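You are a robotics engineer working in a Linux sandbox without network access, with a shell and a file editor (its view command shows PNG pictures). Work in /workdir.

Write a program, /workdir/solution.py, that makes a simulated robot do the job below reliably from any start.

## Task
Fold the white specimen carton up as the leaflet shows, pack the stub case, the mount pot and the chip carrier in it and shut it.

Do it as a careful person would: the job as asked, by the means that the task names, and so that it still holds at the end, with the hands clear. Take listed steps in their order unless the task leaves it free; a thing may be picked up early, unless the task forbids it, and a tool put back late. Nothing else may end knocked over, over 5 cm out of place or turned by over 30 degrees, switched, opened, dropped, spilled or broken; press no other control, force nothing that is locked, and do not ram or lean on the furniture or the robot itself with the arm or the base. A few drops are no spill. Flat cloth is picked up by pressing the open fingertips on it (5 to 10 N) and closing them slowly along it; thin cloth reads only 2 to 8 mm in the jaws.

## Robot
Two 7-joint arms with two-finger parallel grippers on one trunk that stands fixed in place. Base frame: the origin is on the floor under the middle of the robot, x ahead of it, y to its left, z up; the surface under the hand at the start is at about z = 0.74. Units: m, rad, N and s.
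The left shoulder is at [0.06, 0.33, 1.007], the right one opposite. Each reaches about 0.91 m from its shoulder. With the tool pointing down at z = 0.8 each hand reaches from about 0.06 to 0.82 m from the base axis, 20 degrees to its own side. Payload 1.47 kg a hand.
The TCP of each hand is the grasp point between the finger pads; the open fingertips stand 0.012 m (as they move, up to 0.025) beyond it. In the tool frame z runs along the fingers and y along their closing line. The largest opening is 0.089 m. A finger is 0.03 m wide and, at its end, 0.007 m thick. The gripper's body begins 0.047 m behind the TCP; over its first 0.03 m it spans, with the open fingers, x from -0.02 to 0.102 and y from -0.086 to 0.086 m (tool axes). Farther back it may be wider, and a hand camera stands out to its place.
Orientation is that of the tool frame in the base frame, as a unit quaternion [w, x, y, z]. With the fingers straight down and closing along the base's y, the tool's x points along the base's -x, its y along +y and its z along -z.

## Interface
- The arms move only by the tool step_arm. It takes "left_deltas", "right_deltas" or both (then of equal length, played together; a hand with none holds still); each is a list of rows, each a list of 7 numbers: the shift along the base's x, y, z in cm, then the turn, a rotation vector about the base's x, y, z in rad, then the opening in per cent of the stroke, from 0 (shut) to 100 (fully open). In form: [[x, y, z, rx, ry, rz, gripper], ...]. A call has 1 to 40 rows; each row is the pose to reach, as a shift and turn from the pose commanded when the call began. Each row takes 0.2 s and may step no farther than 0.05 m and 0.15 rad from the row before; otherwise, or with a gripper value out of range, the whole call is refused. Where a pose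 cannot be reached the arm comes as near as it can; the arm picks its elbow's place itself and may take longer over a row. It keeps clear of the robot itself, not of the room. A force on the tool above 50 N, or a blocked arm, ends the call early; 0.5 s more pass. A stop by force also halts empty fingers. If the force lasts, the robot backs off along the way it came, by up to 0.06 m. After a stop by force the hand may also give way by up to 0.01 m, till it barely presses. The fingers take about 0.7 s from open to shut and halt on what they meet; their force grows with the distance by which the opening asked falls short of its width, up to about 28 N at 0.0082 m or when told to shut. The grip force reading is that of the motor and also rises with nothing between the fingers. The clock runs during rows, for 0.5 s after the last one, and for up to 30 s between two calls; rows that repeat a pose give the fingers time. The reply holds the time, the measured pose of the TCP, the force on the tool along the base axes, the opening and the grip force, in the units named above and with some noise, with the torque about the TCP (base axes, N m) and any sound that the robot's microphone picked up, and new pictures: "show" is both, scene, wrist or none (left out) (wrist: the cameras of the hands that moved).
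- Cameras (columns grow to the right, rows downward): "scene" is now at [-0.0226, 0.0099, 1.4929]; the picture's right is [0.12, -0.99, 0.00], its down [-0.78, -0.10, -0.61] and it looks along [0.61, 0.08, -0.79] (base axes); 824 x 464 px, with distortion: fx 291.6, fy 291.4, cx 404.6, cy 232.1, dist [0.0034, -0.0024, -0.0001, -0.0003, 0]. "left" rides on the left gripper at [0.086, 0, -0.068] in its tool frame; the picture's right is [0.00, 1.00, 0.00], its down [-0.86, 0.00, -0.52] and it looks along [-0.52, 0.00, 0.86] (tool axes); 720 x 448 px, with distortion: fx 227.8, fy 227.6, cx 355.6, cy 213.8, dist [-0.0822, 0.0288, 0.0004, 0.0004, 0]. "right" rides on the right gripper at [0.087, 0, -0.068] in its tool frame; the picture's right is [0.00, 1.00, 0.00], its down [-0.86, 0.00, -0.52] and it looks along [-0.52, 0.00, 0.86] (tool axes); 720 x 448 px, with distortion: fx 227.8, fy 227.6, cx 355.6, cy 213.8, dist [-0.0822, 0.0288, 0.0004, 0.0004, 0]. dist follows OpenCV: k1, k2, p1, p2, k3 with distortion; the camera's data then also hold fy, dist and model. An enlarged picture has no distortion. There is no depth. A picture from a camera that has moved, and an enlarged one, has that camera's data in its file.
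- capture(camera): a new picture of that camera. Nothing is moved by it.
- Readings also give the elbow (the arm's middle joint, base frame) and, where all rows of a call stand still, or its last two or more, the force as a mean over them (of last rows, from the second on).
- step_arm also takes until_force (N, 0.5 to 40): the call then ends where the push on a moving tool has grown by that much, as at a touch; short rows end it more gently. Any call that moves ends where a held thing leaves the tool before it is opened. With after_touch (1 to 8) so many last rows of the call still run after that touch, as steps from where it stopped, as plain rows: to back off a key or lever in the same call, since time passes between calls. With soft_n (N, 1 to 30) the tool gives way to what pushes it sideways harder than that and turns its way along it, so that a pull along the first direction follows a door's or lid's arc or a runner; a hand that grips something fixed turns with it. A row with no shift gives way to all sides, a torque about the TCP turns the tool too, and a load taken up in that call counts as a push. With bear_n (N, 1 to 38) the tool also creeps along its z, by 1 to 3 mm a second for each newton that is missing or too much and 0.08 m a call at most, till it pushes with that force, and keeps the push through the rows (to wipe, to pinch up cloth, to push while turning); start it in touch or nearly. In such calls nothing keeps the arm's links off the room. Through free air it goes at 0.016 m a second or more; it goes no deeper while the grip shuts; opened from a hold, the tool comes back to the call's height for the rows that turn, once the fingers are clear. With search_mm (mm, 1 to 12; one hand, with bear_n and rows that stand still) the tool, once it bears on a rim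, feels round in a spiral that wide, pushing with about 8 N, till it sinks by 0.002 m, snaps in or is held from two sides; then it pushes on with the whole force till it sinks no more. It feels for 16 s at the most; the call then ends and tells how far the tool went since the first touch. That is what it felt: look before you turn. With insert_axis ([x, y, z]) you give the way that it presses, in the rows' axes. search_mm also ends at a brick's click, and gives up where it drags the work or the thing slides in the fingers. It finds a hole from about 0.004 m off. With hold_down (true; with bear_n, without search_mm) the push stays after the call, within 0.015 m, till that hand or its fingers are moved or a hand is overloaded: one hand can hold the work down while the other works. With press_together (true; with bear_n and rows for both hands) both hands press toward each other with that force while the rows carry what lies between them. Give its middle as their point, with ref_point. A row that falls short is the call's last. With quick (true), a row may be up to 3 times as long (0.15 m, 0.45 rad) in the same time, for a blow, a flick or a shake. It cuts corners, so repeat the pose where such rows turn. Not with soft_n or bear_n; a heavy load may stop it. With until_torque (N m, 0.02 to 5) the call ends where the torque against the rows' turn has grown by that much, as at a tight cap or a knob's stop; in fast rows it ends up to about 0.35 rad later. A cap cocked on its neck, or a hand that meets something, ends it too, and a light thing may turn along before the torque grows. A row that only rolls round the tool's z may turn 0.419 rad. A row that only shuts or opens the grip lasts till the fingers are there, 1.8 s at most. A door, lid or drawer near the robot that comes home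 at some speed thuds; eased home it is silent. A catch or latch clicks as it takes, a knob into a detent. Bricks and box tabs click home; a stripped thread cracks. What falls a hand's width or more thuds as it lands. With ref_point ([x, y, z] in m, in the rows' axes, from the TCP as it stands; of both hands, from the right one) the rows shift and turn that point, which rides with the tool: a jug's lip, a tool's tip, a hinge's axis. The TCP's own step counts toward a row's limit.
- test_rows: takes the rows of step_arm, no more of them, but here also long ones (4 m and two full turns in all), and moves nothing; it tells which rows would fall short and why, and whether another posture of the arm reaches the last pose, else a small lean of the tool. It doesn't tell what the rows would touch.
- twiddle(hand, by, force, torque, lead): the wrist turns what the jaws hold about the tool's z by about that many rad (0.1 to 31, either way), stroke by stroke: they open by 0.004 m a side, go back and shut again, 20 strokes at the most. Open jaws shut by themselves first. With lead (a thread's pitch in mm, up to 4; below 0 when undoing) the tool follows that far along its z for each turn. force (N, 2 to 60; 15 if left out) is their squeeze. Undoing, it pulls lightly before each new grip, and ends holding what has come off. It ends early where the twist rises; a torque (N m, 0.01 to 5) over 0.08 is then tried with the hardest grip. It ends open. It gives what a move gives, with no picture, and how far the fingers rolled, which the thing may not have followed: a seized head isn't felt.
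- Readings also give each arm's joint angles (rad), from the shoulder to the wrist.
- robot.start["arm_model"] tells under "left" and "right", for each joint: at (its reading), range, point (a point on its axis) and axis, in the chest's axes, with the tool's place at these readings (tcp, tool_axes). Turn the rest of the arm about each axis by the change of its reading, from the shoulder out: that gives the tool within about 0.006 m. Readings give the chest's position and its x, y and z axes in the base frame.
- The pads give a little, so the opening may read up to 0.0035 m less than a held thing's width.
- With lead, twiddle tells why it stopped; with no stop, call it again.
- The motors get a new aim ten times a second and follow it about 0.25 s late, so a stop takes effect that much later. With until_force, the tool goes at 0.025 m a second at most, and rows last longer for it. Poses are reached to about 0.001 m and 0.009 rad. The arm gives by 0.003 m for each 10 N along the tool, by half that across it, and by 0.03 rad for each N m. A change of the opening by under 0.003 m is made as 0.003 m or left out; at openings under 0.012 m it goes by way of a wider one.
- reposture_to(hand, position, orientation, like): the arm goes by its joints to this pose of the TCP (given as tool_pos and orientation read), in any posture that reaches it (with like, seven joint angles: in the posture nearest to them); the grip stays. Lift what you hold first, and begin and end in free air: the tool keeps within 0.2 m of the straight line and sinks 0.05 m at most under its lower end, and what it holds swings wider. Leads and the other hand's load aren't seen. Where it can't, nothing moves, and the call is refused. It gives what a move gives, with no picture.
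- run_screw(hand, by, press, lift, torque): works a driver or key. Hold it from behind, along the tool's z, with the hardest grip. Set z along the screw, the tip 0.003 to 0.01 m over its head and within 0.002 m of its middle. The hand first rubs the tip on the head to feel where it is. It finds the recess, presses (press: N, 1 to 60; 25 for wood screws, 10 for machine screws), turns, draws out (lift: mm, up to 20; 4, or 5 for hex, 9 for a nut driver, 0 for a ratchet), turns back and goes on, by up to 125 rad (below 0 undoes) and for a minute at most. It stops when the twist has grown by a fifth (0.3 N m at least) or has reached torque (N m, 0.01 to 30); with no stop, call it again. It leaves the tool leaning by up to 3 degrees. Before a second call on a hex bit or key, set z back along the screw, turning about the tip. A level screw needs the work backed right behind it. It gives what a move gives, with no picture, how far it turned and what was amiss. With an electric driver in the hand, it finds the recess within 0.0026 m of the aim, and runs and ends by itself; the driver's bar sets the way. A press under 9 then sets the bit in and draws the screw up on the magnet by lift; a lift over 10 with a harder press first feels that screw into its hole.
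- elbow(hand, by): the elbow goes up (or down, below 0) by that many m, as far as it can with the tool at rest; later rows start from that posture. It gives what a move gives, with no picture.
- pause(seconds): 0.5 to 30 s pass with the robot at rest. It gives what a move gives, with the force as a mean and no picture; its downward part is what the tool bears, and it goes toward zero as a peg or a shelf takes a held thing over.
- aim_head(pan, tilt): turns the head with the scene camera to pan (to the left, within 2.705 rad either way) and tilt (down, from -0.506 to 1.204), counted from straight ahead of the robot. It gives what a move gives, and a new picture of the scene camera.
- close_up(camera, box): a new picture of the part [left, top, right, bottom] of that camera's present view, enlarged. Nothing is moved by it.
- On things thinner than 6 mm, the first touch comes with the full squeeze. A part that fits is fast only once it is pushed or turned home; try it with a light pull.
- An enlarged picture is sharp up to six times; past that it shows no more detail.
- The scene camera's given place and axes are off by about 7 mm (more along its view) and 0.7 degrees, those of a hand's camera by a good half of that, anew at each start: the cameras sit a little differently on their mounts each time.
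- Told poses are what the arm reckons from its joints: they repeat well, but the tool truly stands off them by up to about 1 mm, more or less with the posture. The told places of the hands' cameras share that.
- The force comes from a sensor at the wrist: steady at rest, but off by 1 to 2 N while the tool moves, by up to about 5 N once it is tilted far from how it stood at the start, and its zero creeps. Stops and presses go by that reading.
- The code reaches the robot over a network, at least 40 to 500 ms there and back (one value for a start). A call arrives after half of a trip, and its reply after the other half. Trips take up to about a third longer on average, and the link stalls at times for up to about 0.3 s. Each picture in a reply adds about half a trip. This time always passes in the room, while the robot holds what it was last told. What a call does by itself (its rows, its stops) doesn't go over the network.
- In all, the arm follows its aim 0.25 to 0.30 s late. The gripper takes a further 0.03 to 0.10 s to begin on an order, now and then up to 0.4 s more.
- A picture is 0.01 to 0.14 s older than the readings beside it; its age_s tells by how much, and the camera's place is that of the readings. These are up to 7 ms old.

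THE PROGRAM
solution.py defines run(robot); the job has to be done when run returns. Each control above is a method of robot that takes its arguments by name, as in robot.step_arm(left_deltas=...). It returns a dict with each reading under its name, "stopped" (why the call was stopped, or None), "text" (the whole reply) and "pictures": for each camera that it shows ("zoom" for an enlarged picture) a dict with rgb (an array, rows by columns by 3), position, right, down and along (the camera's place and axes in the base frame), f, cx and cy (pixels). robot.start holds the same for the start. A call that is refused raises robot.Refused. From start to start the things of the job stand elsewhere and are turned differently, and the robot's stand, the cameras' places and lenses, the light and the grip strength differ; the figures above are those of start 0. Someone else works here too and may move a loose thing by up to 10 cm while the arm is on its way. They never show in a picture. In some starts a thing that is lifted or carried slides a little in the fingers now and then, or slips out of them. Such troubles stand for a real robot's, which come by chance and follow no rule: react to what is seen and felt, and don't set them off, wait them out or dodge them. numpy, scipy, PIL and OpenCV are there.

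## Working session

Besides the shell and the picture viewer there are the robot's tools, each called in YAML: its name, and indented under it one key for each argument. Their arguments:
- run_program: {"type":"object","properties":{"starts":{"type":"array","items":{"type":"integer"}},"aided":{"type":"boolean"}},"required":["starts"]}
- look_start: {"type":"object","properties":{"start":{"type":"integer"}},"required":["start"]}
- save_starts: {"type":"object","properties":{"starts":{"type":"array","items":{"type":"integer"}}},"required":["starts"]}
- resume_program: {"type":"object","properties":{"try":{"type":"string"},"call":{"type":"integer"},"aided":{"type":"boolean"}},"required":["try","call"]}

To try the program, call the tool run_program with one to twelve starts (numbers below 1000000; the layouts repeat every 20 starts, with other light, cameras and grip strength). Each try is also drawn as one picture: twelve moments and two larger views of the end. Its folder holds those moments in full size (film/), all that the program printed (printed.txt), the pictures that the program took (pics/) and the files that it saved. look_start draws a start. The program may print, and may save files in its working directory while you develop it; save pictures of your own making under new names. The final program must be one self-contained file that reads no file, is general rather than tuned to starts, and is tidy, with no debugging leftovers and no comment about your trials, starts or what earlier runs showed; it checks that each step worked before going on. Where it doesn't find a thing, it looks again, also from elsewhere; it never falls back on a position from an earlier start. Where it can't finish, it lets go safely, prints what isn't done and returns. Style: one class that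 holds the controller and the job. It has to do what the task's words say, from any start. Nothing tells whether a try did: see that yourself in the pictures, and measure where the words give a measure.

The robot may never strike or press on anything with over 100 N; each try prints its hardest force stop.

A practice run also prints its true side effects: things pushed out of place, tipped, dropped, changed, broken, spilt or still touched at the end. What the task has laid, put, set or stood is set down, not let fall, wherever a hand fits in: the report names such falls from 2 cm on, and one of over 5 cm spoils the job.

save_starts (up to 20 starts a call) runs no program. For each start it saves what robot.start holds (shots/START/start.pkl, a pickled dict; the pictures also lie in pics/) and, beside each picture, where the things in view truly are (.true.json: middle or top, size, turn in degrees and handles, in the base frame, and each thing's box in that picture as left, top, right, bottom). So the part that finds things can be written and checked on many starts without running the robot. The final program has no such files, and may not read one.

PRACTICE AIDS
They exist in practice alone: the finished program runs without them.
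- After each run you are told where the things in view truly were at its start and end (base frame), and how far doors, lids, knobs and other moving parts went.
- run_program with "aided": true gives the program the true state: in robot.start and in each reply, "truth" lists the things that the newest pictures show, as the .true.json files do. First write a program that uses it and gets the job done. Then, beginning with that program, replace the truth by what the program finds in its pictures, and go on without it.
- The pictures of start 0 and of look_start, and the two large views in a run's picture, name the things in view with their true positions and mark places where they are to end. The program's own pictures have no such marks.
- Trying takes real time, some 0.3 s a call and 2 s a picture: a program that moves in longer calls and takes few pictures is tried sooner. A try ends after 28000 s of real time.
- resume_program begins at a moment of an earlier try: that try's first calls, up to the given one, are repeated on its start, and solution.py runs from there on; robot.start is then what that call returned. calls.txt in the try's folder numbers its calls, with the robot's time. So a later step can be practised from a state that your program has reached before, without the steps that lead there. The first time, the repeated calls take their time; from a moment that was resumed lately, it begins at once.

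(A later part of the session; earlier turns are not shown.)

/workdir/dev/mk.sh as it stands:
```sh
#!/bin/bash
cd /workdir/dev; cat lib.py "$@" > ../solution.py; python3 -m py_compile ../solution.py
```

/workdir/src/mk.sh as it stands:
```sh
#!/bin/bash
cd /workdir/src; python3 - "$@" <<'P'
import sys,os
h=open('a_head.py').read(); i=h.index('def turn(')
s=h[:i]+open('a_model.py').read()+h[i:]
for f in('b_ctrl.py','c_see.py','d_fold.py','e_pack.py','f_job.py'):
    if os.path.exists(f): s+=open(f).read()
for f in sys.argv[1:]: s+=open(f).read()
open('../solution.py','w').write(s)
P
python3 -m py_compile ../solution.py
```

```bash
cd /workdir/src; cat e_pack.py f_job.py; cat dev0.py y0.py; cat ../dev/sum.sh ../dev/embed.py
```

```text
    # ------------------------------------------------------------------ packing

    def seek(self, name):
        """Look for an item all over the table, enlarged and then from above the carton."""
        self.survey()
        for hand, y, camera in ((LEFT, 180, NEAR), (RIGHT, -80, NEAR), (RIGHT, 0, FAR)):
            if name not in self.places:
                self.travel(hand, (40, y), tool(camera, (-10, 0)), z=200)
                self.spot(self.look(hand), name)
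                self.park(hand)
        if name not in self.places:
            raise Failed(f'the {name} is not seen')

    def grip_height(self, name):
        return max(7, self.size(name)[2] - 8)

    def grip_spot(self, name):
        """Where the fingers take an item: at its middle, or a little aside if a wall of the carton is too near."""
        xy = self.to_carton(point(self.places[name]))[:2]
        axis = np.abs(xy).argmax()
        beyond = abs(xy[axis]) - (81, 78)[axis]
        xy[axis] += np.sign(xy[axis] * beyond) * max(0, 21 - abs(beyond))
        return xy

    def choose_grasp(self, name, hands=(LEFT, RIGHT)):
        """The hand, rotation and lean toward the camera that take an item best, and the room they leave."""
        place, (half_length, half_width, _) = self.places[name], self.size(name)
        tip = point(self.grip_spot(name), self.grip_height(name))
        fingers = np.array([(x, sign * y, 0) for x in (-15, 0, 15) for y in (half_width + 5, half_width + 17)
                            for sign in (1, -1)])
        options = []
        for spin in range(0, 360, 180 if half_length != half_width else 15 if half_width == ITEMS[name][1] else 90):
            camera = turn(UP, place[2] - self.yaw + spin)[:2, 0]
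            for lean, tilt in product(range(-24, 25, 4), (0, -3, 3, -6, 6)):
                rotation = tool(camera, lean * camera + tilt * camera[::-1] * [-1, 1])
                low, high = tip + fingers @ rotation.T, tip + HULL @ rotation.T
                gaps = np.r_[self.clearance(self.to_world(low), name), np.abs(np.abs(low[:, :2]).max(1) - 79) - 4,
                             self.on_map(self.room, self.to_world(high)),
                             np.maximum(np.abs(high[:, 0]) - 85, high[:, 2] - 52)]
                for hand in hands:
                    away = np.linalg.norm(place[:2] - 1000 * (self.chest + self.arms[hand]['point'][0])[:2])
                    if camera @ EASY[hand] > -0.3:
                        options.append((np.maximum(0, 8 - gaps).max() * 10 + abs(lean) + 4 * abs(tilt) + away / 15
                                        - 5 * camera @ EASY[hand], hand, rotation, lean, gaps.min()))
        for _, hand, rotation, lean, room in sorted(options, key=lambda option: option[0]):
            ends = self.pose(tip, rotation, 2 * half_width), self.holding(name, hand, lean, ITEMS[name][2], 0)
            if all(self.reaches(hand, end) for end in ends):
                return hand, rotation, lean, room
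        raise Failed(f'the {name} is out of reach')

    def holding(self, name, hand, lean, xy, height):
        """The pose in which a hand holds an item square to the carton, this high over a spot."""
        camera, width = np.array(EASY[hand]), 2 * self.size(name)[1]
        position, rotation, _ = self.pose(point(xy, self.grip_height(name) + height), tool(camera, lean * camera), width)
        return position, rotation, width - 9

    def pick(self, name, hand):
        """Come over an item, following it if it has been moved, and lift it a little. Returns the hand's lean."""
        def over(z, spare=11, share=1.0):
            """Over the item, or only that share of the way from the carton to it."""
            return self.pose(point(share * self.grip_spot(name), z), rotation, 2 * self.size(name)[1] + spare)

        z, share = 120, 1
        for _ in range(7):
            rotation = self.choose_grasp(name, [hand])[1]
            self.move(hand, [self.shifted(hand, UP * max(0, z - self.tip(hand)[2])), over(z, share=share)], step=25)
            before = self.places[name]
            seen = self.spot(self.look(hand), name, before)
            still = seen and np.linalg.norm((self.places[name] - before)[:2]) < 8
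            self.note('seen %s' % np.round(self.places[name] - before)[:2])
            top, bottom = 2 * self.size(name)[2], self.grip_height(name)
            if still and z < 120:
                break
            if not seen and share < 1:
                raise Failed(f'the {name} is not where it was')
            z, share = (top + 37, 1) if still else (120, 1) if seen else (135, 0.7)
        else:
            raise Failed(f'the {name} does not stay in one place')
        _, rotation, lean, _ = self.choose_grasp(name, [hand])
        self.move(hand, [over(top + 37), over(top + 11)], step=10)
        if self.move(hand, [over(bottom)], until_force=8):
            raise Failed(f'the fingers do not get round the {name}')
        position, facing, width = over(bottom, 0)
        self.move(hand, [(position, facing, opening) for opening in (width, width - 9, width - 9, width - 9)])
        self.note('gripped')
        if not self.grips(name, hand):
            self.move(hand, [over(bottom)] * 3)
            raise Failed(f'the {name} is not in the fingers')
        self.held = name, hand, self.shifted(hand, UP * HIGH)
        self.carry(name, hand, [self.shifted(hand, UP * LOW)], step=10)
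        return lean

    def grips(self, name, hand):
        return abs(self.opening(hand) - 2 * self.size(name)[1] + 1) < 5

    def carry(self, name, hand, way, step=20.0, **options):
        self.move(hand, way, step, **options)
        if not self.grips(name, hand):
            self.fallen.add(name)
            raise Failed(f'the {name} has slipped out')

    def set_down(self, name, hand):
        """Lower the item in the hand till it stands, and leave it there."""
        self.carry(name, hand, [self.shifted(hand, UP * (3 - self.tip(hand)[2]))], until_force=5)
        self.note('down')
        self.held = None
        self.move(hand, [self.shifted(hand, opening=2 * self.size(name)[1] + 8)] * 3)
        self.move(hand, [self.shifted(hand, UP * rise) for rise in (25, 100 - self.tip(hand)[2])], step=12)

    def lay_flat(self, name, hand, lean, place):
        """Take an item that stood on edge at `place` to a free spot and tilt it over there, its label up."""
        view, (thickness, _, height), normal = self.last[hand], self.size(name), turn(UP, place[2])[:, 0]
        normal *= np.sign(normal @ self.aim[hand][1][:, 0])
        face = point(place, self.origin[2] + height) + thickness * normal + 8 * COMPASS @ [np.cross(UP, normal), UP]
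        plain = self.sample(self.coloured(view, name), self.project(view, face)[None]).mean() > 0.75
        tilt = 1 if plain else -1
        self.note('plain %d' % plain)
        spots = np.mgrid[150:191:20, -90:271:30, 0:1].reshape(3, -1).T
        costs = spots[:, 0] / 10 - np.minimum(self.clearance(self.to_world(spots)), 70)
        for spot in spots[costs.argsort()] - tilt * height * point(EASY[hand]):
            tilted = self.holding(name, hand, lean + 30 * tilt, spot, LOW)
            if self.reaches(hand, tilted):
                self.carry(name, hand, [self.held[2], self.holding(name, hand, lean, spot, HIGH), tilted])
                return self.set_down(name, hand)
        raise Failed(f'there is no room to lay the {name} flat')

    def put_in(self, name, hand, lean):
        """Carry an item low to the carton's side, lift it straight across that wall and set it in its place."""
        slot, here = ITEMS[name][2], self.tip(hand)
        beside = np.array([np.clip(here[0], -135, 135), slot[1], 0])
        if not self.reaches(hand, self.holding(name, hand, lean, beside, LOW)):
            beside = point(slot)
        if beside[0] == 135 and self.on_map(self.room, self.to_world(np.linspace(here, beside, 20))).min() > 50:
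            self.carry(name, hand, [self.holding(name, hand, lean, beside, LOW)])
        else:
            self.carry(name, hand, [self.held[2], self.holding(name, hand, lean, beside, HIGH)])
        self.note('beside')
        self.locate()
        self.carry(name, hand, [self.holding(name, hand, lean, xy, height) for xy, height in
                                ((beside, HIGH), (beside, HIGH), (slot, HIGH), (slot, HIGH), (slot, 35))])
        self.set_down(name, hand)
        self.fallen.discard(name)
        self.spot(self.look(hand), name, self.to_world(point(slot)))
        self.note('packed')

    def is_packed(self, name):
        """Whether an item has been set in its place, clear of where the lid's wings and flap will go."""
        points = self.to_carton(self.solid(name, self.places[name], FLAT))[:, :2]
        return (name not in self.fallen and np.abs(points - [0, 2]).max() < 69
                and np.linalg.norm(points.mean(0) - ITEMS[name][2]) < 12)

    def transfer(self, name):
        hand = self.choose_grasp(name)[0]
        self.park(OTHER[hand])
        self.travel(hand, ITEMS[name][2], tool(EASY[hand]), 2 * self.size(name)[1] + 11)
        self.locate()
        lean = self.pick(name, hand)
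        place = self.places.pop(name)
        if self.stances[name] == FLAT:
            self.put_in(name, hand, lean)
        else:
            self.lay_flat(name, hand, lean, place)

    def pack(self, name):
        """Pack an item, after its neighbour if that leaves the fingers no room."""
        for _ in range(6):
            if name not in self.places:
                self.seek(name)
            if self.is_packed(name):
                return
            neighbours = [other for other, place in self.places.items() if other != name
                          and np.linalg.norm((place - self.places[name])[:2]) < 85 and not self.is_packed(other)]
            self.transfer(neighbours[0] if neighbours and self.choose_grasp(name)[3] < 1 else name)
        raise Failed(f'the {name} does not stay in its place')

    # ------------------------------------------------------------------ getting ready

    def find_carton(self):
        """Search the whole table with the arms aside, from other angles too if need be."""
        self.park()
        for pan in (0.0, 0.3, -0.3):
            self.call('aim_head', pan=pan, tilt=0.95)
            view = self.look('scene')
            self.search(view)
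            if self.fit([view], (6, 3, 2)) > 0.62:
                return view
        raise Failed('the carton is not seen')

    def calibrate(self):
        """Feel the table's height, then learn from the flat blank how the cameras really sit."""
        self.travel(RIGHT, (0, 0), tool(BACK))
        self.move(RIGHT, [self.pose([0, 0, 35], tool(BACK))])
        if not self.move(RIGHT, [self.pose([0, 0, -35], tool(BACK))], until_force=3):
            raise Failed('the table is not felt')
        if abs(self.tip(RIGHT)[2] - CARD + 1) > 3:
            self.origin[2] += self.tip(RIGHT)[2] - CARD + 1
        self.note('table')
        views = []
        for camera in (BACK, FAR, FRONT):
            self.travel(RIGHT, (0, -100), tool(camera), z=120)
            self.travel(LEFT, (0, 230), tool(camera), z=120)
            views += [self.look(LEFT), self.look(RIGHT)]
        self.park()
        views.append(self.look('scene'))
        if self.fit(views, (24, 12, 6, 3, 2), (LEFT, RIGHT, 'scene')) < 0.85:
            self.mounts = {camera: np.zeros(6) for camera in self.mounts}
            raise Failed('the pictures of the blank do not agree')

    def survey(self):
        """With the arms aside, find the items and map the table."""
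        self.park()
        view = self.look('scene')
        region = np.array([(self.origin[0] + x, y, self.origin[2]) for x in (-80, 340) for y in (-300, 340)])
        enlarged = self.look('scene', region)
        for name in ITEMS:
            self.spot(enlarged, name)
        if not self.fallen:
            self.map_table(view)

    def drawbacks(self, poses):
        """For poses (x, y, turn) of the carton: how badly it would lie for folding, and what it sweeps on the way."""
        def carried(points, poses):
            s, c = sincos(poses[:, 2:])
            return np.stack([poses[:, :1] + c * points[:, 0] - s * points[:, 1],
                             poses[:, 1:2] + s * points[:, 0] + c * points[:, 1]], -1)

        now = np.r_[self.origin[:2], self.yaw]
        rim = np.vstack([points[0, ::8, :2] for points in RIMS.values()])
        overhang = np.maximum(0, 10 - self.on_map(self.support, carried(BEARING, poses))).max(1)
        edges = self.on_map(self.support, carried(LIFTED, poses))
        snagging = (np.clip(np.minimum(edges + 10, 24 - edges), 0, 6) + 0.4 * (edges < 0)).max(1)
        crowding = np.maximum(0, 14 - self.clearance(carried(np.vstack([WORK_ROOM, rim]), poses))).max(1)
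        sweeping = np.max([np.maximum(0, 2 - self.clearance(carried(rim, now + u * (poses - now)))).max(1)
                           for u in (0.15, 0.3, 0.45, 0.6, 0.8)], axis=0)
        stretch = (np.abs((poses - [440, -95, 0]) / [85, 55, 8]) ** 3).sum(1)
        return overhang / 3 + snagging + (crowding / 5) ** 2 + stretch + sweeping / 3

    def drag(self, goal):
        """Slide the carton over the table with a finger of each hand pressed on it."""
        rotation = tool(FAR)
        left = max(range(150, 241, 15),
                   key=lambda y: y + 9 * min(15, self.on_map(self.support, self.to_world([[0, y, 0]]))[0]))
        spots = {LEFT: (0, left), RIGHT: (0, -160 if self.angles['front'] < 10 else -20)}
        for hand, spot in spots.items():
            self.travel(hand, spot, rotation)
        self.locate()
        for hand, spot in spots.items():
            self.move(hand, [self.pose(point(spot, 12), rotation)])
            self.move(hand, [self.pose(point(spot, -5), rotation)], until_force=2)
        push = dict(bear_n=18, insert_axis=[0, 0, -1])
        self.move_both({hand: self.stay(hand, 5) for hand in spots}, **push)
        tips, ways = {hand: self.tip(hand) for hand in spots}, {hand: [] for hand in spots}
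        way = goal - np.r_[self.origin[:2], self.yaw]
        beyond = 1 + 4 / max(4, np.linalg.norm(way * [1, 1, 3.5]))  # the fingers give, so the carton lags
        for *self.origin[:2], self.yaw in goal + np.outer(np.r_[np.linspace(0, beyond, 25)[1:], beyond] - 1, way):
            for hand in spots:
                ways[hand].append(self.pose(tips[hand], rotation))
        self.move_both(ways, **push)
        self.move_both({hand: [self.shifted(hand, rise * UP) for rise in (15, 110)] for hand in spots}, step=12)
        self.note('dragged')
        self.locate((40, 24, 12, 6, 3, 2))

    def lay_out(self):
        """Bring the carton to where it lies well on the table with room round it, in reach of both hands."""
        poses = np.mgrid[330:561:5, -170:-15:8, -9:10:3].reshape(3, -1).T.astype(float)
        for _ in range(3):
            costs = self.drawbacks(np.vstack([poses, np.r_[self.origin[:2], self.yaw]]))
            self.note('costs %.1f %.1f %s' % (costs[-1], costs.min(), poses[costs[:-1].argmin()]))
            if costs[-1] < costs.min() + 1.5:
                break
            self.drag(poses[costs.argmin()])

    def get_ready(self):
        self.find_carton()
        self.calibrate()
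        self.survey()
        self.lay_out()

    # ------------------------------------------------------------------ the job

    def let_go(self):
        """Put back what is held and take the hands away, last the one that holds the carton down."""
        with suppress(Failed, self.robot.Refused):
            if self.held and self.grips(*self.held[:2]):
                name, hand, lifted = self.held
                self.move(hand, [self.shifted(hand, UP * (lifted[0] - self.aim[hand][0])), lifted], step=20)
                self.set_down(name, hand)
            self.held = None
            for hand in sorted((LEFT, RIGHT), key=self.pressing.__contains__):
                if hand in self.pressing:
                    self.release(hand)
                elif self.opening(hand) > self.aim[hand][2] + 2:
                    self.move(hand, [self.shifted(hand, opening=min(STROKE, self.opening(hand) + 20))] * 3)
                self.park(hand)

    def attempt(self, title, step, *arguments):
        """Do a step. After a mishap, let go, find the carton anew and try again."""
        for count in range(4):
            try:
                if count and self.room is not None:
                    self.places.clear()
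                    self.find_carton()
                    self.survey()
                    if step not in (self.pack, self.shut_lid):
                        self.lay_out()
                step(*arguments)
                return True
            except (Failed, self.robot.Refused) as trouble:
                print(f'{title}: {trouble}')
                self.note('FAILED %s' % trouble)
                self.let_go()
        return False

    def run(self):
        steps = [('find the blank and lay it out', self.get_ready),
                 *((f'fold the {name}', self.fold_flap, name) for name in ('far side', 'near side')),
                 *((f'fold the {end} ears', self.fold_ears, end) for end in ('front', 'back')),
                 ('roll the front wall over and lock its tabs', self.fold_front),
                 *((f"fold the lid's {name}", self.fold_flap, name) for name in ('far wing', 'near wing', 'flap')),
                 *((f'pack the {name}', self.pack, name) for name in ITEMS),
                 ('shut the lid', self.shut_lid)]
        while steps and self.attempt(*steps[0]):
            del steps[0]
        self.let_go()
        print('Not done: ' + '; '.join(step[0] for step in steps) if steps else 'The carton is packed and shut.')


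def run(robot):
    CartonJob(robot).run()

import pickle, time
NAMES={'left side':'near side','right side':'far side','left front ear':'near front ear','right front ear':'far front ear','left back ear':'near back ear','right back ear':'far back ear','front wall':'front','wall top':'top','inner wall':'inner','back wall':'back','lid':'lid','lid flap':'flap','left lid wing':'near wing','right lid wing':'far wing'}
SH={'near side':'ns','far side':'fs','near front ear':'nfe','far front ear':'ffe','near back ear':'nbe','far back ear':'fbe','front':'fw','top':'wt','inner':'iw','back':'bw','lid':'lid','flap':'lf','near wing':'nw','far wing':'fwg'}
class Dev(CartonJob):
    def __init__(s,robot):
        s.T={}; s.fresh=set(); s.ncall=0; s.logf=open('log.txt','w'); s.tracef=open('trace.txt','w'); s.nrec=0; s.t0=time.time(); s.shots=[]
        s.eat(robot.start); CartonJob.__init__(s,robot)
    def eat(s,r):
        if r.get('truth'):
            s.fresh=set()
            for t in r['truth']:
                n=t['name'].replace('white specimen carton ',''); n=NAMES.get(n,n); s.T[n]=t; s.fresh.add(n)
    def call(s,control,**a):
        s.ncall+=1; r=CartonJob.call(s,control,**a); s.eat(r)
        if r.get('stopped') and 'changed by as much' not in r['stopped']: s.log('  !stop',r['stopped'][:110])
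        for l in r['text'].split('\n'):
            if 'heard' in l or 'out of reach' in l or 'other arm' in l: s.log('  !',l[:160])
        if control=='step_arm':
            o=' '.join('%s%s F%s w%.1f'%(h[0].upper(),np.round(s.tip(h),1).tolist(),np.round(s.force(h),1).tolist(),s.opening(h)) for h in(LEFT,RIGHT) if h+'_deltas' in a or h in s.pressing)
            print(('c%d t%.1f '%(s.ncall,r['time'])+o+' '+' '.join('%s=%s'%(k[:5],v) for k,v in a.items() if k in('bear_n','until_force'))).replace(', ',','),file=s.tracef,flush=True)
        return r
    def log(s,*a): print(*a,file=s.logf,flush=True); print('   ',*a,file=s.tracef,flush=True)
    def true_pose(s):
        if 'white specimen carton' not in s.T: return None
        c=s.T['white specimen carton']; yaw=np.radians(c['yaw'])
        K={'front':(0,-81.7),'back':(0,81.7),'near side':(-81.5,0),'far side':(81.5,0)}
        if abs(s.T.get('back',{}).get('now',9))<0.5 and abs(s.T.get('lid',{}).get('now',9))<0.5: K['lid']=(0,130); K['flap']=(0,283)
        A=[(0,0)];Q=[c['centre'][:2]]
        for n,k in K.items():
            if n in s.fresh: A.append(k);Q.append(s.T[n]['pivot'][:2])
        A=np.array(A,float);Q=1000*np.array(Q)
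        if len(A)>2:
            a=A-A.mean(0);q=Q-Q.mean(0); y2=np.arctan2((a[:,0]*q[:,1]-a[:,1]*q[:,0]).sum(),(a*q).sum())
            yaw=np.clip(y2,yaw-0.0087,yaw+0.0087)
        yaw=np.degrees(yaw); return np.r_[Q.mean(0)-turn(UP,yaw)[:2,:2]@A.mean(0),yaw]
    def true_angles(s): return {n:s.T[n]['now'] for n in SH if n in s.T}
    def note(s,tag):
        p=s.true_pose(); o='%-11s c%d t%.0f'%(tag,s.ncall,s.reply['time'])
        for h in(LEFT,RIGHT): o+=' %s%s F%s w%.0f'%(h[0].upper(),np.round(s.tip(h)).astype(int).tolist(),np.round(s.force(h)).astype(int).tolist(),s.opening(h))
        if p is not None:
            o+=' | %.0f,%.0f,%.1f t%s '%(*s.to_carton([p[0],p[1],740])[:2],p[2]-s.yaw,s.T['white specimen carton'].get('tilt'))
            o+=' '.join('%s%s%.0f'%(SH[n],'=' if n in s.fresh else '~',v) for n,v in s.true_angles().items() if abs(v)>1)
        s.log(o.replace(', ',','))
    def record(s,pics,tag=''):
        s.nrec+=1
        P={k:{a:(b if a!='rgb' else cv2.imencode('.png',b)[1]) for a,b in v.items()} for k,v in pics.items()}
        pickle.dump(dict(pics=P,pose=s.true_pose(),angles=s.true_angles(),fresh=set(s.fresh),truth=dict(s.T),tag=tag,est=(s.origin.copy(),s.yaw,dict(s.angles)),before=getattr(s,"before",None),places=dict(s.places),mounts=dict(s.mounts),reply={k:v for k,v in s.reply.items() if k not in('pictures','truth')},ncall=s.ncall),open('rec%03d.pkl'%s.nrec,'wb'))
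class Y(Dev):
    """vision-driven; the truth is only logged"""
    def look(s,camera,at=None):
        v=CartonJob.look(s,camera,at); s.shots.append((camera if at is None else 'zoom',s.raw)); return v
    def call(s,control,**a):
        r=Dev.call(s,control,**a)
        if control in('capture','close_up'): s.raw=list(r['pictures'].values())[0]
        return r
    def flush(s,tag):
        P={}
        for c,p in s.shots:
            while c in P: c+="'"
            P[c]=p
        s.record(P,tag); s.shots=[]
    def fit(s,views,*a,**k):
        est=(s.origin.copy(),s.yaw,dict(s.angles),set(s.loose)); q=CartonJob.fit(s,views,*a,**k); p=s.true_pose(); s.before=est; s.flush('fit')
        if p is not None:
            e=np.r_[s.to_carton([p[0],p[1],740])[:2],p[2]-s.yaw]; A=s.true_angles()
            bad=' '.join('%s%+.0f'%(SH[n],s.angles[n]-A[n]) for n in A if n in s.fresh and abs(s.angles[n]-A[n])>6)
            s.log('  fit r%d q%.2f %s %s'%(s.nrec,q,np.round(e,1).tolist(),bad))
        else: s.log('  fit r%d q%.2f'%(s.nrec,q))
        return q
    def spot(s,view,name,near=None):
        ok=CartonJob.spot(s,view,name,near); T=s.T.get(name)
        if s.shots: s.flush('spot')
        if ok and T: m=180 if name[0]=='s' else 90; f=s.places[name]; s.log('  spot r%d'%s.nrec,name[:4],np.round(np.r_[f[:2]-1000*np.array(T['centre'][:2]),0 if name[0]=='m' else (f[2]-T['yaw']+m/2)%m-m/2],1).tolist(),'tilt',T.get('tilt'),s.stances[name][2],round(min(float(d[1]) for d in s.debug),1))
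        else: s.log('  spot r%d'%s.nrec,name[:4],ok,sorted(round(float(d[1]),1) for d in s.debug)[:2])
        return ok
    def fold_angle(s,views,name):
        s.before=(s.origin.copy(),s.yaw,dict(s.angles),set(s.loose)); a=CartonJob.fold_angle(s,views,name); s.flush('angle '+name); t=s.true_angles().get(name)
        s.log('  angle r%d %s %.0f true %s%s'%(s.nrec,name,a,t,'' if name in s.fresh else ' stale'))
        return a
    def attempt(s,title,*a):
        s.log('#',title,'c%d'%s.ncall); pickle.dump({k:getattr(s,k) for k in STATE},open('state%03d.pkl'%s.ncall,'wb'))
        return CartonJob.attempt(s,title,*a)
STATE=('aim','origin','yaw','angles','loose','mounts','places','support','room','clicks')
MAXFAIL=5
def guarded(s,f):
    try: f()
    except SystemError: pass
    except Exception:
        import traceback; s.note('EXC'); s.log(traceback.format_exc()[-500:])
    s.note('end'); s.log('real %.0f'%(time.time()-s.t0))
def run(robot):
    s=Y(robot); guarded(s,s.run)
#!/bin/bash
# sum.sh RUN : one-line-per-step digest
for f in /workdir/runs/$1*/log.txt; do echo "== $f"; grep -v -E "^ (deep|eased)|held thing" $f | sed -E 's/ t[0-9]+ L\[.*\| / /; s/ (ns|fs|nfe|ffe|nbe|fbe|fw|wt|iw|bw|lid|lf|nw|fwg)[=~]-?[0-9]+//g; s/, /,/g; s/^ +//; s/  +/ /g; s/ t0 ?$//; s/ +$//' | tr '\n' '|' | sed 's/|#/\n#/g'; echo; done
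# embed.py RUN NCALL -> src/st.py : state saved at the start of a step (or est of rec: rNN)
import sys,pickle,base64,zlib,numpy as np
run,c=sys.argv[1:3]
S=pickle.load(open('/workdir/runs/%s/state%03d.pkl'%(run,int(c)),'rb'))
if len(sys.argv)>3:
    r=pickle.load(open('/workdir/runs/%s/rec%03d.pkl'%(run,int(sys.argv[3])),'rb')); S['origin'],S['yaw'],S['angles']=r['est']
for k in('support','room'): S[k]=np.clip(S[k],-120,120).astype(np.int8)
open('/workdir/src/st.py','w').write('import base64,zlib\ndef restore(s,aim=True):\n    S=pickle.loads(zlib.decompress(base64.b64decode(%r)))\n    for k in("support","room"): S[k]=S[k].astype(np.float32)\n    if not aim: del S["aim"]\n    s.__dict__.update(S); s.ncall=%d\n'%(base64.b64encode(zlib.compress(pickle.dumps(S))).decode(),int(c)))
```

```bash
cd /workdir/src; sed -i 's/beyond = abs(xy\[axis\]) - (81, 78)\[axis\]/beyond = abs(xy[axis]) - (81, 76)[axis]/' e_pack.py; ./mk.sh dev0.py y0.py; wc -l ../solution.py
```

```text
1403 ../solution.py
```

run_program:
  starts: [3,8,9,12,14]
  aided: true

```text
start 3: the program ran to its end; ended at 679 s after 418 calls; force stops 0; side effects: none; picture: runs/065_start3/film.png
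truly, at the start (base frame, m): white specimen carton middle [0.518, -0.119, 0.741], turned 33.0 degrees; stub case middle [0.626, 0.115, 0.75], turned 6.0 degrees; white specimen carton inside top [0.517, -0.118, 0.743], turned 33.0 degrees; mount pot middle [0.694, 0.001, 0.75], turned -157.0 degrees; chip carrier middle [0.739, -0.104, 0.749], turned 53.0 degrees; white specimen carton right lid wing middle [0.484, 0.108, 0.741], turned to 0.0 degrees (shut 90.0, open 0.0); white specimen carton lid flap middle [0.354, 0.134, 0.741], turned to 0.0 degrees (shut 90.0, open 0.0); white specimen carton lid middle [0.406, 0.054, 0.741], turned to 0.0 degrees (shut 90.0, open 0.0); white specimen carton left side middle [0.429, -0.177, 0.741], turned to 0.0 degrees (shut 90.0, open 0.0); white specimen carton right back ear middle [0.549, 0.026, 0.741], turned to 0.0 degrees (shut 90.0, open 0.0); white specimen carton left front ear middle [0.488, -0.267, 0.741], turned to -0.0 degrees (shut 90.0, open 0.0); white specimen carton left lid wing middle [0.324, 0.004, 0.741], turned to 0.0 degrees (shut 90.0, open 0.0); white specimen carton back wall middle [0.46, -0.031, 0.741], turned to 0.0 degrees (shut 90.0, open 0.0); white specimen carton left back ear middle [0.372, -0.089, 0.741], turned to 0.0 degrees (shut 90.0, open 0.0); white specimen carton front wall middle [0.576, -0.208, 0.741], turned to -0.0 degrees (shut 90.0, open 0.0); white specimen carton wall top middle [0.59, -0.231, 0.741], turned to 0.0 degrees (shut 90.0, open 0.0)
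truly, at the end (base frame, m): white specimen carton middle [0.458, -0.063, 0.741], turned 4.0 degrees; stub case middle [0.422, -0.065, 0.753], turned 94.0 degrees; white specimen carton inside top [0.458, -0.061, 0.743], turned 4.0 degrees; mount pot middle [0.489, -0.03, 0.753], turned -164.0 degrees; chip carrier middle [0.493, -0.087, 0.752], turned 3.0 degrees; white specimen carton wall top middle [0.463, -0.141, 0.789], turned to 94.2 degrees (shut 90.0, open 0.0); white specimen carton front wall middle [0.464, -0.145, 0.766], turned to 89.4 degrees (shut 90.0, open 0.0); white specimen carton inner wall middle [0.463, -0.138, 0.765], turned to 85.0 degrees (shut 90.0, open 0.0); white specimen carton lid flap middle [0.463, -0.133, 0.766], turned to 86.1 degrees (shut 90.0, open 0.0); white specimen carton right front ear middle [0.516, -0.138, 0.766], turned to 89.6 degrees (shut 90.0, open 0.0); white specimen carton left side middle [0.377, -0.068, 0.766], turned to 89.7 degrees (shut 90.0, open 0.0); white specimen carton left lid wing middle [0.381, -0.064, 0.769], turned to 87.8 degrees (shut 90.0, open 0.0); new target middle [0.64, -0.47, 0.759], turned -90.0 degrees; white specimen carton lid middle [0.458, -0.056, 0.788], turned to 93.6 degrees (shut 90.0, open 0.0); white specimen carton left back ear middle [0.399, 0.011, 0.766], turned to 91.7 degrees (shut 90.0, open 0.0); white specimen carton back wall middle [0.453, 0.019, 0.766], turned to 87.7 degrees (shut 90.0, open 0.0)
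truly, parts that move: white specimen carton right lid wing turns from 90 (shut) to 0 (open) degrees: 0 at the start, 0 to 172 on the way, 91.4 at the end; white specimen carton lid flap turns from 90 (shut) to 0 (open) degrees: 0 at the start, 0 to 136.9 on the way, 86.1 at the end; white specimen carton lid turns from 90 (shut) to 0 (open) degrees: 0 at the start, -0.3 to 93.6 on the way, 93.6 at the end; white specimen carton left side turns from 90 (shut) to 0 (open) degrees: 0 at the start, 0 to 136.2 on the way, 89.7 at the end; white specimen carton right back ear turns from 90 (shut) to 0 (open) degrees: 0 at the start, -3.5 to 172 on the way, 91.9 at the end; white specimen carton left front ear turns from 90 (shut) to 0 (open) degrees: -0 at the start, -3.1 to 155.5 on the way, 89.6 at the end; white specimen carton left lid wing turns from 90 (shut) to 0 (open) degrees: 0 at the start, 0 to 165.3 on the way, 87.8 at the end; white specimen carton back wall turns from 90 (shut) to 0 (open) degrees: 0 at the start, -1.7 to 90.9 on the way, 87.7 at the end
The carton is packed and shut.

start 8: the program ran to its end; ended at 860 s after 419 calls; force stops 0; side effects: none; picture: runs/065_start8/film.png
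truly, at the start (base frame, m): white specimen carton middle [0.347, -0.154, 0.741], turned -17.0 degrees; stub case middle [0.548, 0.106, 0.75], turned -149.0 degrees; white specimen carton inside top [0.347, -0.153, 0.743], turned -17.0 degrees; mount pot middle [0.547, 0.003, 0.75], turned 154.0 degrees; chip carrier middle [0.539, -0.159, 0.749], turned 90.0 degrees; white specimen carton lid flap middle [0.437, 0.134, 0.741], turned to -0.0 degrees (shut 90.0, open 0.0); white specimen carton lid middle [0.409, 0.043, 0.741], turned to 0.0 degrees (shut 90.0, open 0.0); white specimen carton right side middle [0.447, -0.186, 0.741], turned to -0.0 degrees (shut 90.0, open 0.0); white specimen carton right front ear middle [0.415, -0.288, 0.741], turned to -0.0 degrees (shut 90.0, open 0.0); white specimen carton left lid wing middle [0.318, 0.074, 0.741], turned to 0.0 degrees (shut 90.0, open 0.0); white specimen carton right lid wing middle [0.501, 0.017, 0.741], turned to 0.0 degrees (shut 90.0, open 0.0); white specimen carton front wall middle [0.315, -0.255, 0.741], turned to -0.0 degrees (shut 90.0, open 0.0); white specimen carton right back ear middle [0.479, -0.086, 0.741], turned to 0.0 degrees (shut 90.0, open 0.0); white specimen carton wall top middle [0.307, -0.281, 0.741], turned to 0.0 degrees (shut 90.0, open 0.0); white specimen carton back wall middle [0.378, -0.053, 0.741], turned to 0.0 degrees (shut 90.0, open 0.0); white specimen carton inner wall middle [0.299, -0.307, 0.741], turned to 0.0 degrees (shut 90.0, open 0.0)
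truly, at the end (base frame, m): white specimen carton middle [0.373, -0.08, 0.741], turned 0.0 degrees; stub case middle [0.338, -0.081, 0.753], turned -90.0 degrees; white specimen carton inside top [0.373, -0.079, 0.743], turned 0.0 degrees; mount pot middle [0.407, -0.053, 0.753], turned -126.0 degrees; chip carrier middle [0.407, -0.104, 0.752], turned 0.0 degrees; new target middle [0.49, -0.47, 0.759], turned -90.0 degrees; white specimen carton wall top middle [0.374, -0.159, 0.789], turned to 93.8 degrees (shut 90.0, open 0.0); white specimen carton front wall middle [0.374, -0.162, 0.766], turned to 89.4 degrees (shut 90.0, open 0.0); white specimen carton inner wall middle [0.374, -0.155, 0.765], turned to 85.3 degrees (shut 90.0, open 0.0); white specimen carton lid flap middle [0.374, -0.151, 0.765], turned to 85.9 degrees (shut 90.0, open 0.0); white specimen carton right front ear middle [0.426, -0.158, 0.766], turned to 89.6 degrees (shut 90.0, open 0.0); white specimen carton lid middle [0.373, -0.074, 0.787], turned to 93.9 degrees (shut 90.0, open 0.0); white specimen carton left side middle [0.292, -0.081, 0.766], turned to 89.7 degrees (shut 90.0, open 0.0); white specimen carton left lid wing middle [0.296, -0.077, 0.768], turned to 88.1 degrees (shut 90.0, open 0.0); white specimen carton right side middle [0.455, -0.08, 0.766], turned to 89.7 degrees (shut 90.0, open 0.0); white specimen carton right lid wing middle [0.45, -0.076, 0.768], turned to 91.8 degrees (shut 90.0, open 0.0)
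truly, parts that move: white specimen carton lid flap turns from 90 (shut) to 0 (open) degrees: -0 at the start, -0 to 140 on the way, 85.9 at the end; white specimen carton lid turns from 90 (shut) to 0 (open) degrees: 0 at the start, -0.3 to 93.9 on the way, 93.9 at the end; white specimen carton right side turns from 90 (shut) to 0 (open) degrees: -0 at the start, -0 to 136.5 on the way, 89.7 at the end; white specimen carton right front ear turns from 90 (shut) to 0 (open) degrees: -0 at the start, -3.7 to 155.6 on the way, 89.6 at the end; white specimen carton left lid wing turns from 90 (shut) to 0 (open) degrees: 0 at the start, 0 to 165 on the way, 88.1 at the end; white specimen carton right lid wing turns from 90 (shut) to 0 (open) degrees: 0 at the start, 0 to 170.7 on the way, 91.8 at the end; white specimen carton front wall turns from 90 (shut) to 0 (open) degrees: -0 at the start, -1 to 90.2 on the way, 89.4 at the end; white specimen carton right back ear turns from 90 (shut) to 0 (open) degrees: 0 at the start, -3.7 to 172 on the way, 94.6 at the end
The carton is packed and shut.

start 9: the program ran to its end; ended at 677 s after 402 calls; force stops 0; side effects: none; picture: runs/065_start9/film.png
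truly, at the start (base frame, m): white specimen carton middle [0.355, -0.035, 0.741], turned -12.0 degrees; stub case middle [0.541, 0.024, 0.75], turned -11.0 degrees; white specimen carton inside top [0.355, -0.033, 0.743], turned -12.0 degrees; mount pot middle [0.546, 0.259, 0.75], turned -21.0 degrees; chip carrier middle [0.567, 0.138, 0.749], turned 62.0 degrees; white specimen carton right front ear middle [0.437, -0.161, 0.741], turned to -0.0 degrees (shut 90.0, open 0.0); white specimen carton right side middle [0.458, -0.056, 0.741], turned to -0.0 degrees (shut 90.0, open 0.0); white specimen carton lid middle [0.397, 0.167, 0.741], turned to 0.0 degrees (shut 90.0, open 0.0); white specimen carton lid flap middle [0.416, 0.261, 0.741], turned to -0.0 degrees (shut 90.0, open 0.0); white specimen carton front wall middle [0.334, -0.138, 0.741], turned to -0.0 degrees (shut 90.0, open 0.0); white specimen carton wall top middle [0.328, -0.165, 0.741], turned to 0.0 degrees (shut 90.0, open 0.0); white specimen carton inner wall middle [0.323, -0.192, 0.741], turned to 0.0 degrees (shut 90.0, open 0.0); white specimen carton right lid wing middle [0.491, 0.151, 0.741], turned to 0.0 degrees (shut 90.0, open 0.0); white specimen carton left lid wing middle [0.304, 0.19, 0.741], turned to 0.0 degrees (shut 90.0, open 0.0); white specimen carton back wall middle [0.376, 0.069, 0.741], turned to 0.0 degrees (shut 90.0, open 0.0); white specimen carton right back ear middle [0.479, 0.047, 0.741], turned to 0.0 degrees (shut 90.0, open 0.0)
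truly, at the end (base frame, m): white specimen carton middle [0.394, -0.133, 0.741], turned 2.0 degrees; stub case middle [0.36, -0.137, 0.753], turned -88.0 degrees; white specimen carton inside top [0.394, -0.132, 0.743], turned 2.0 degrees; mount pot middle [0.427, -0.105, 0.753], turned -19.0 degrees; chip carrier middle [0.429, -0.159, 0.752], turned 92.0 degrees; white specimen carton wall top middle [0.398, -0.212, 0.789], turned to 92.4 degrees (shut 90.0, open 0.0); white specimen carton front wall middle [0.398, -0.215, 0.766], turned to 89.4 degrees (shut 90.0, open 0.0); white specimen carton inner wall middle [0.398, -0.208, 0.766], turned to 86.7 degrees (shut 90.0, open 0.0); white specimen carton lid flap middle [0.398, -0.204, 0.766], turned to 85.5 degrees (shut 90.0, open 0.0); white specimen carton right front ear middle [0.45, -0.209, 0.766], turned to 89.6 degrees (shut 90.0, open 0.0); new target middle [0.54, -0.42, 0.759], turned -90.0 degrees; white specimen carton left side middle [0.313, -0.137, 0.766], turned to 89.5 degrees (shut 90.0, open 0.0); white specimen carton left lid wing middle [0.317, -0.132, 0.769], turned to 90.3 degrees (shut 90.0, open 0.0); white specimen carton lid middle [0.394, -0.126, 0.787], turned to 94.1 degrees (shut 90.0, open 0.0); white specimen carton right lid wing middle [0.471, -0.126, 0.769], turned to 91.1 degrees (shut 90.0, open 0.0); white specimen carton right side middle [0.476, -0.13, 0.766], turned to 89.5 degrees (shut 90.0, open 0.0)
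truly, parts that move: white specimen carton right front ear turns from 90 (shut) to 0 (open) degrees: -0 at the start, -5.1 to 157.3 on the way, 89.6 at the end; white specimen carton right side turns from 90 (shut) to 0 (open) degrees: -0 at the start, -0 to 137.3 on the way, 89.5 at the end; white specimen carton lid turns from 90 (shut) to 0 (open) degrees: 0 at the start, -0.3 to 94.1 on the way, 94.1 at the end; white specimen carton lid flap turns from 90 (shut) to 0 (open) degrees: -0 at the start, -0 to 136.7 on the way, 85.5 at the end; white specimen carton front wall turns from 90 (shut) to 0 (open) degrees: -0 at the start, -2.2 to 91.3 on the way, 89.4 at the end; white specimen carton wall top turns from 90 (shut) to 0 (open) degrees: 0 at the start, -0.1 to 97.9 on the way, 92.4 at the end; white specimen carton inner wall turns from 90 (shut) to 0 (open) degrees: 0 at the start, 0 to 109.7 on the way, 86.7 at the end; white specimen carton right lid wing turns from 90 (shut) to 0 (open) degrees: 0 at the start, 0 to 171.6 on the way, 91.1 at the end
The carton is packed and shut.

start 12: the program ran to its end; ended at 713 s after 404 calls; force stops 0; side effects: none; picture: runs/065_start12/film.png
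truly, at the start (base frame, m): white specimen carton middle [0.556, -0.089, 0.741], turned 9.0 degrees; stub case middle [0.758, 0.096, 0.75], turned -9.0 degrees; white specimen carton inside top [0.555, -0.087, 0.743], turned 9.0 degrees; mount pot middle [0.733, -0.07, 0.75], turned -20.0 degrees; chip carrier middle [0.752, 0.028, 0.749], turned 171.0 degrees; white specimen carton left lid wing middle [0.428, 0.102, 0.741], turned to 0.0 degrees (shut 90.0, open 0.0); white specimen carton lid flap middle [0.507, 0.209, 0.741], turned to 0.0 degrees (shut 90.0, open 0.0); white specimen carton lid middle [0.522, 0.114, 0.741], turned to 0.0 degrees (shut 90.0, open 0.0); white specimen carton left back ear middle [0.435, -0.002, 0.741], turned to 0.0 degrees (shut 90.0, open 0.0); white specimen carton right lid wing middle [0.616, 0.133, 0.741], turned to 0.0 degrees (shut 90.0, open 0.0); white specimen carton left front ear middle [0.469, -0.212, 0.741], turned to -0.0 degrees (shut 90.0, open 0.0); white specimen carton back wall middle [0.539, 0.015, 0.741], turned to 0.0 degrees (shut 90.0, open 0.0); white specimen carton left side middle [0.451, -0.106, 0.741], turned to -0.0 degrees (shut 90.0, open 0.0); white specimen carton front wall middle [0.573, -0.194, 0.741], turned to -0.0 degrees (shut 90.0, open 0.0); white specimen carton wall top middle [0.577, -0.221, 0.741], turned to 0.0 degrees (shut 90.0, open 0.0); white specimen carton inner wall middle [0.581, -0.247, 0.741], turned to 0.0 degrees (shut 90.0, open 0.0)
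truly, at the end (base frame, m): white specimen carton middle [0.543, -0.101, 0.741], turned 2.0 degrees; stub case middle [0.508, -0.101, 0.753], turned 93.0 degrees; white specimen carton inside top [0.543, -0.1, 0.743], turned 2.0 degrees; mount pot middle [0.576, -0.07, 0.753], turned 3.0 degrees; chip carrier middle [0.579, -0.127, 0.752], turned 92.0 degrees; white specimen carton left front ear middle [0.494, -0.182, 0.766], turned to 89.6 degrees (shut 90.0, open 0.0); white specimen carton wall top middle [0.546, -0.18, 0.79], turned to 90.1 degrees (shut 90.0, open 0.0); white specimen carton front wall middle [0.546, -0.183, 0.766], turned to 89.4 degrees (shut 90.0, open 0.0); white specimen carton inner wall middle [0.546, -0.176, 0.766], turned to 89.1 degrees (shut 90.0, open 0.0); white specimen carton lid flap middle [0.546, -0.171, 0.769], turned to 86.6 degrees (shut 90.0, open 0.0); white specimen carton left side middle [0.461, -0.105, 0.766], turned to 89.3 degrees (shut 90.0, open 0.0); white specimen carton left lid wing middle [0.466, -0.1, 0.77], turned to 89.5 degrees (shut 90.0, open 0.0); white specimen carton right front ear middle [0.599, -0.177, 0.766], turned to 89.6 degrees (shut 90.0, open 0.0); white specimen carton lid middle [0.543, -0.094, 0.789], turned to 93.1 degrees (shut 90.0, open 0.0); new target middle [0.69, -0.42, 0.759], turned -90.0 degrees; white specimen carton left back ear middle [0.485, -0.025, 0.766], turned to 89.4 degrees (shut 90.0, open 0.0)
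truly, parts that move: white specimen carton left lid wing turns from 90 (shut) to 0 (open) degrees: 0 at the start, 0 to 169.8 on the way, 89.5 at the end; white specimen carton lid flap turns from 90 (shut) to 0 (open) degrees: 0 at the start, 0 to 137.5 on the way, 86.6 at the end; white specimen carton lid turns from 90 (shut) to 0 (open) degrees: 0 at the start, -0.5 to 93.1 on the way, 93.1 at the end; white specimen carton left back ear turns from 90 (shut) to 0 (open) degrees: 0 at the start, -3.2 to 172 on the way, 89.4 at the end; white specimen carton right lid wing turns from 90 (shut) to 0 (open) degrees: 0 at the start, 0 to 167.2 on the way, 88.5 at the end; white specimen carton left front ear turns from 90 (shut) to 0 (open) degrees: -0 at the start, -3.2 to 156.3 on the way, 89.6 at the end; white specimen carton back wall turns from 90 (shut) to 0 (open) degrees: 0 at the start, -1.6 to 90.9 on the way, 87.4 at the end; white specimen carton left side turns from 90 (shut) to 0 (open) degrees: -0 at the start, -0 to 136.3 on the way, 89.3 at the end
The carton is packed and shut.

start 14: the program ran to its end; ended at 692 s after 432 calls; force stops 0; side effects: none; picture: runs/065_start14/film.png
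truly, at the start (base frame, m): white specimen carton middle [0.551, 0.079, 0.741], turned 15.0 degrees; stub case middle [0.76, 0.095, 0.75], turned 41.0 degrees; white specimen carton inside top [0.55, 0.081, 0.743], turned 15.0 degrees; mount pot middle [0.724, 0.186, 0.75], turned 68.0 degrees; chip carrier middle [0.682, -0.188, 0.749], turned 178.0 degrees; white specimen carton left front ear middle [0.477, -0.052, 0.741], turned to -0.0 degrees (shut 90.0, open 0.0); white specimen carton inner wall middle [0.593, -0.075, 0.741], turned to 0.0 degrees (shut 90.0, open 0.0); white specimen carton wall top middle [0.586, -0.049, 0.741], turned to 0.0 degrees (shut 90.0, open 0.0); white specimen carton left back ear middle [0.421, 0.153, 0.741], turned to 0.0 degrees (shut 90.0, open 0.0); white specimen carton front wall middle [0.579, -0.023, 0.741], turned to -0.0 degrees (shut 90.0, open 0.0); white specimen carton left lid wing middle [0.403, 0.256, 0.741], turned to 0.0 degrees (shut 90.0, open 0.0); white specimen carton back wall middle [0.522, 0.181, 0.741], turned to 0.0 degrees (shut 90.0, open 0.0); white specimen carton lid middle [0.496, 0.278, 0.741], turned to 0.0 degrees (shut 90.0, open 0.0); white specimen carton left side middle [0.449, 0.051, 0.741], turned to -0.0 degrees (shut 90.0, open 0.0); white specimen carton lid flap middle [0.47, 0.371, 0.741], turned to -0.0 degrees (shut 90.0, open 0.0); white specimen carton right front ear middle [0.681, 0.004, 0.741], turned to -0.0 degrees (shut 90.0, open 0.0)
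truly, at the end (base frame, m): white specimen carton middle [0.513, -0.098, 0.741], turned 3.0 degrees; stub case middle [0.478, -0.1, 0.753], turned 93.0 degrees; white specimen carton inside top [0.513, -0.096, 0.743], turned 3.0 degrees; mount pot middle [0.545, -0.068, 0.753], turned 61.0 degrees; chip carrier middle [0.547, -0.122, 0.752], turned -177.0 degrees; white specimen carton wall top middle [0.517, -0.176, 0.789], turned to 92.7 degrees (shut 90.0, open 0.0); white specimen carton front wall middle [0.518, -0.18, 0.766], turned to 89.4 degrees (shut 90.0, open 0.0); white specimen carton inner wall middle [0.517, -0.172, 0.766], turned to 86.5 degrees (shut 90.0, open 0.0); white specimen carton lid flap middle [0.517, -0.168, 0.765], turned to 85.6 degrees (shut 90.0, open 0.0); white specimen carton left side middle [0.431, -0.102, 0.766], turned to 89.5 degrees (shut 90.0, open 0.0); white specimen carton left lid wing middle [0.436, -0.098, 0.769], turned to 89.9 degrees (shut 90.0, open 0.0); white specimen carton right front ear middle [0.57, -0.173, 0.766], turned to 89.6 degrees (shut 90.0, open 0.0); white specimen carton lid middle [0.513, -0.091, 0.787], turned to 94.1 degrees (shut 90.0, open 0.0); new target middle [0.69, -0.42, 0.759], turned -90.0 degrees; white specimen carton left back ear middle [0.454, -0.023, 0.766], turned to 90.1 degrees (shut 90.0, open 0.0); white specimen carton right lid wing middle [0.589, -0.089, 0.769], turned to 90.6 degrees (shut 90.0, open 0.0)
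truly, parts that move: white specimen carton left front ear turns from 90 (shut) to 0 (open) degrees: -0 at the start, -2.4 to 158.1 on the way, 89.6 at the end; white specimen carton inner wall turns from 90 (shut) to 0 (open) degrees: 0 at the start, 0 to 107.4 on the way, 86.5 at the end; white specimen carton wall top turns from 90 (shut) to 0 (open) degrees: 0 at the start, -0.1 to 98.1 on the way, 92.7 at the end; white specimen carton left back ear turns from 90 (shut) to 0 (open) degrees: 0 at the start, -2.4 to 172 on the way, 90.1 at the end; white specimen carton front wall turns from 90 (shut) to 0 (open) degrees: -0 at the start, -1.3 to 91.8 on the way, 89.4 at the end; white specimen carton left lid wing turns from 90 (shut) to 0 (open) degrees: 0 at the start, 0 to 170.1 on the way, 89.9 at the end; white specimen carton back wall turns from 90 (shut) to 0 (open) degrees: 0 at the start, -1.5 to 90.9 on the way, 87.5 at the end; white specimen carton lid turns from 90 (shut) to 0 (open) degrees: 0 at the start, -0.3 to 94.1 on the way, 94.1 at the end
The carton is packed and shut.
```

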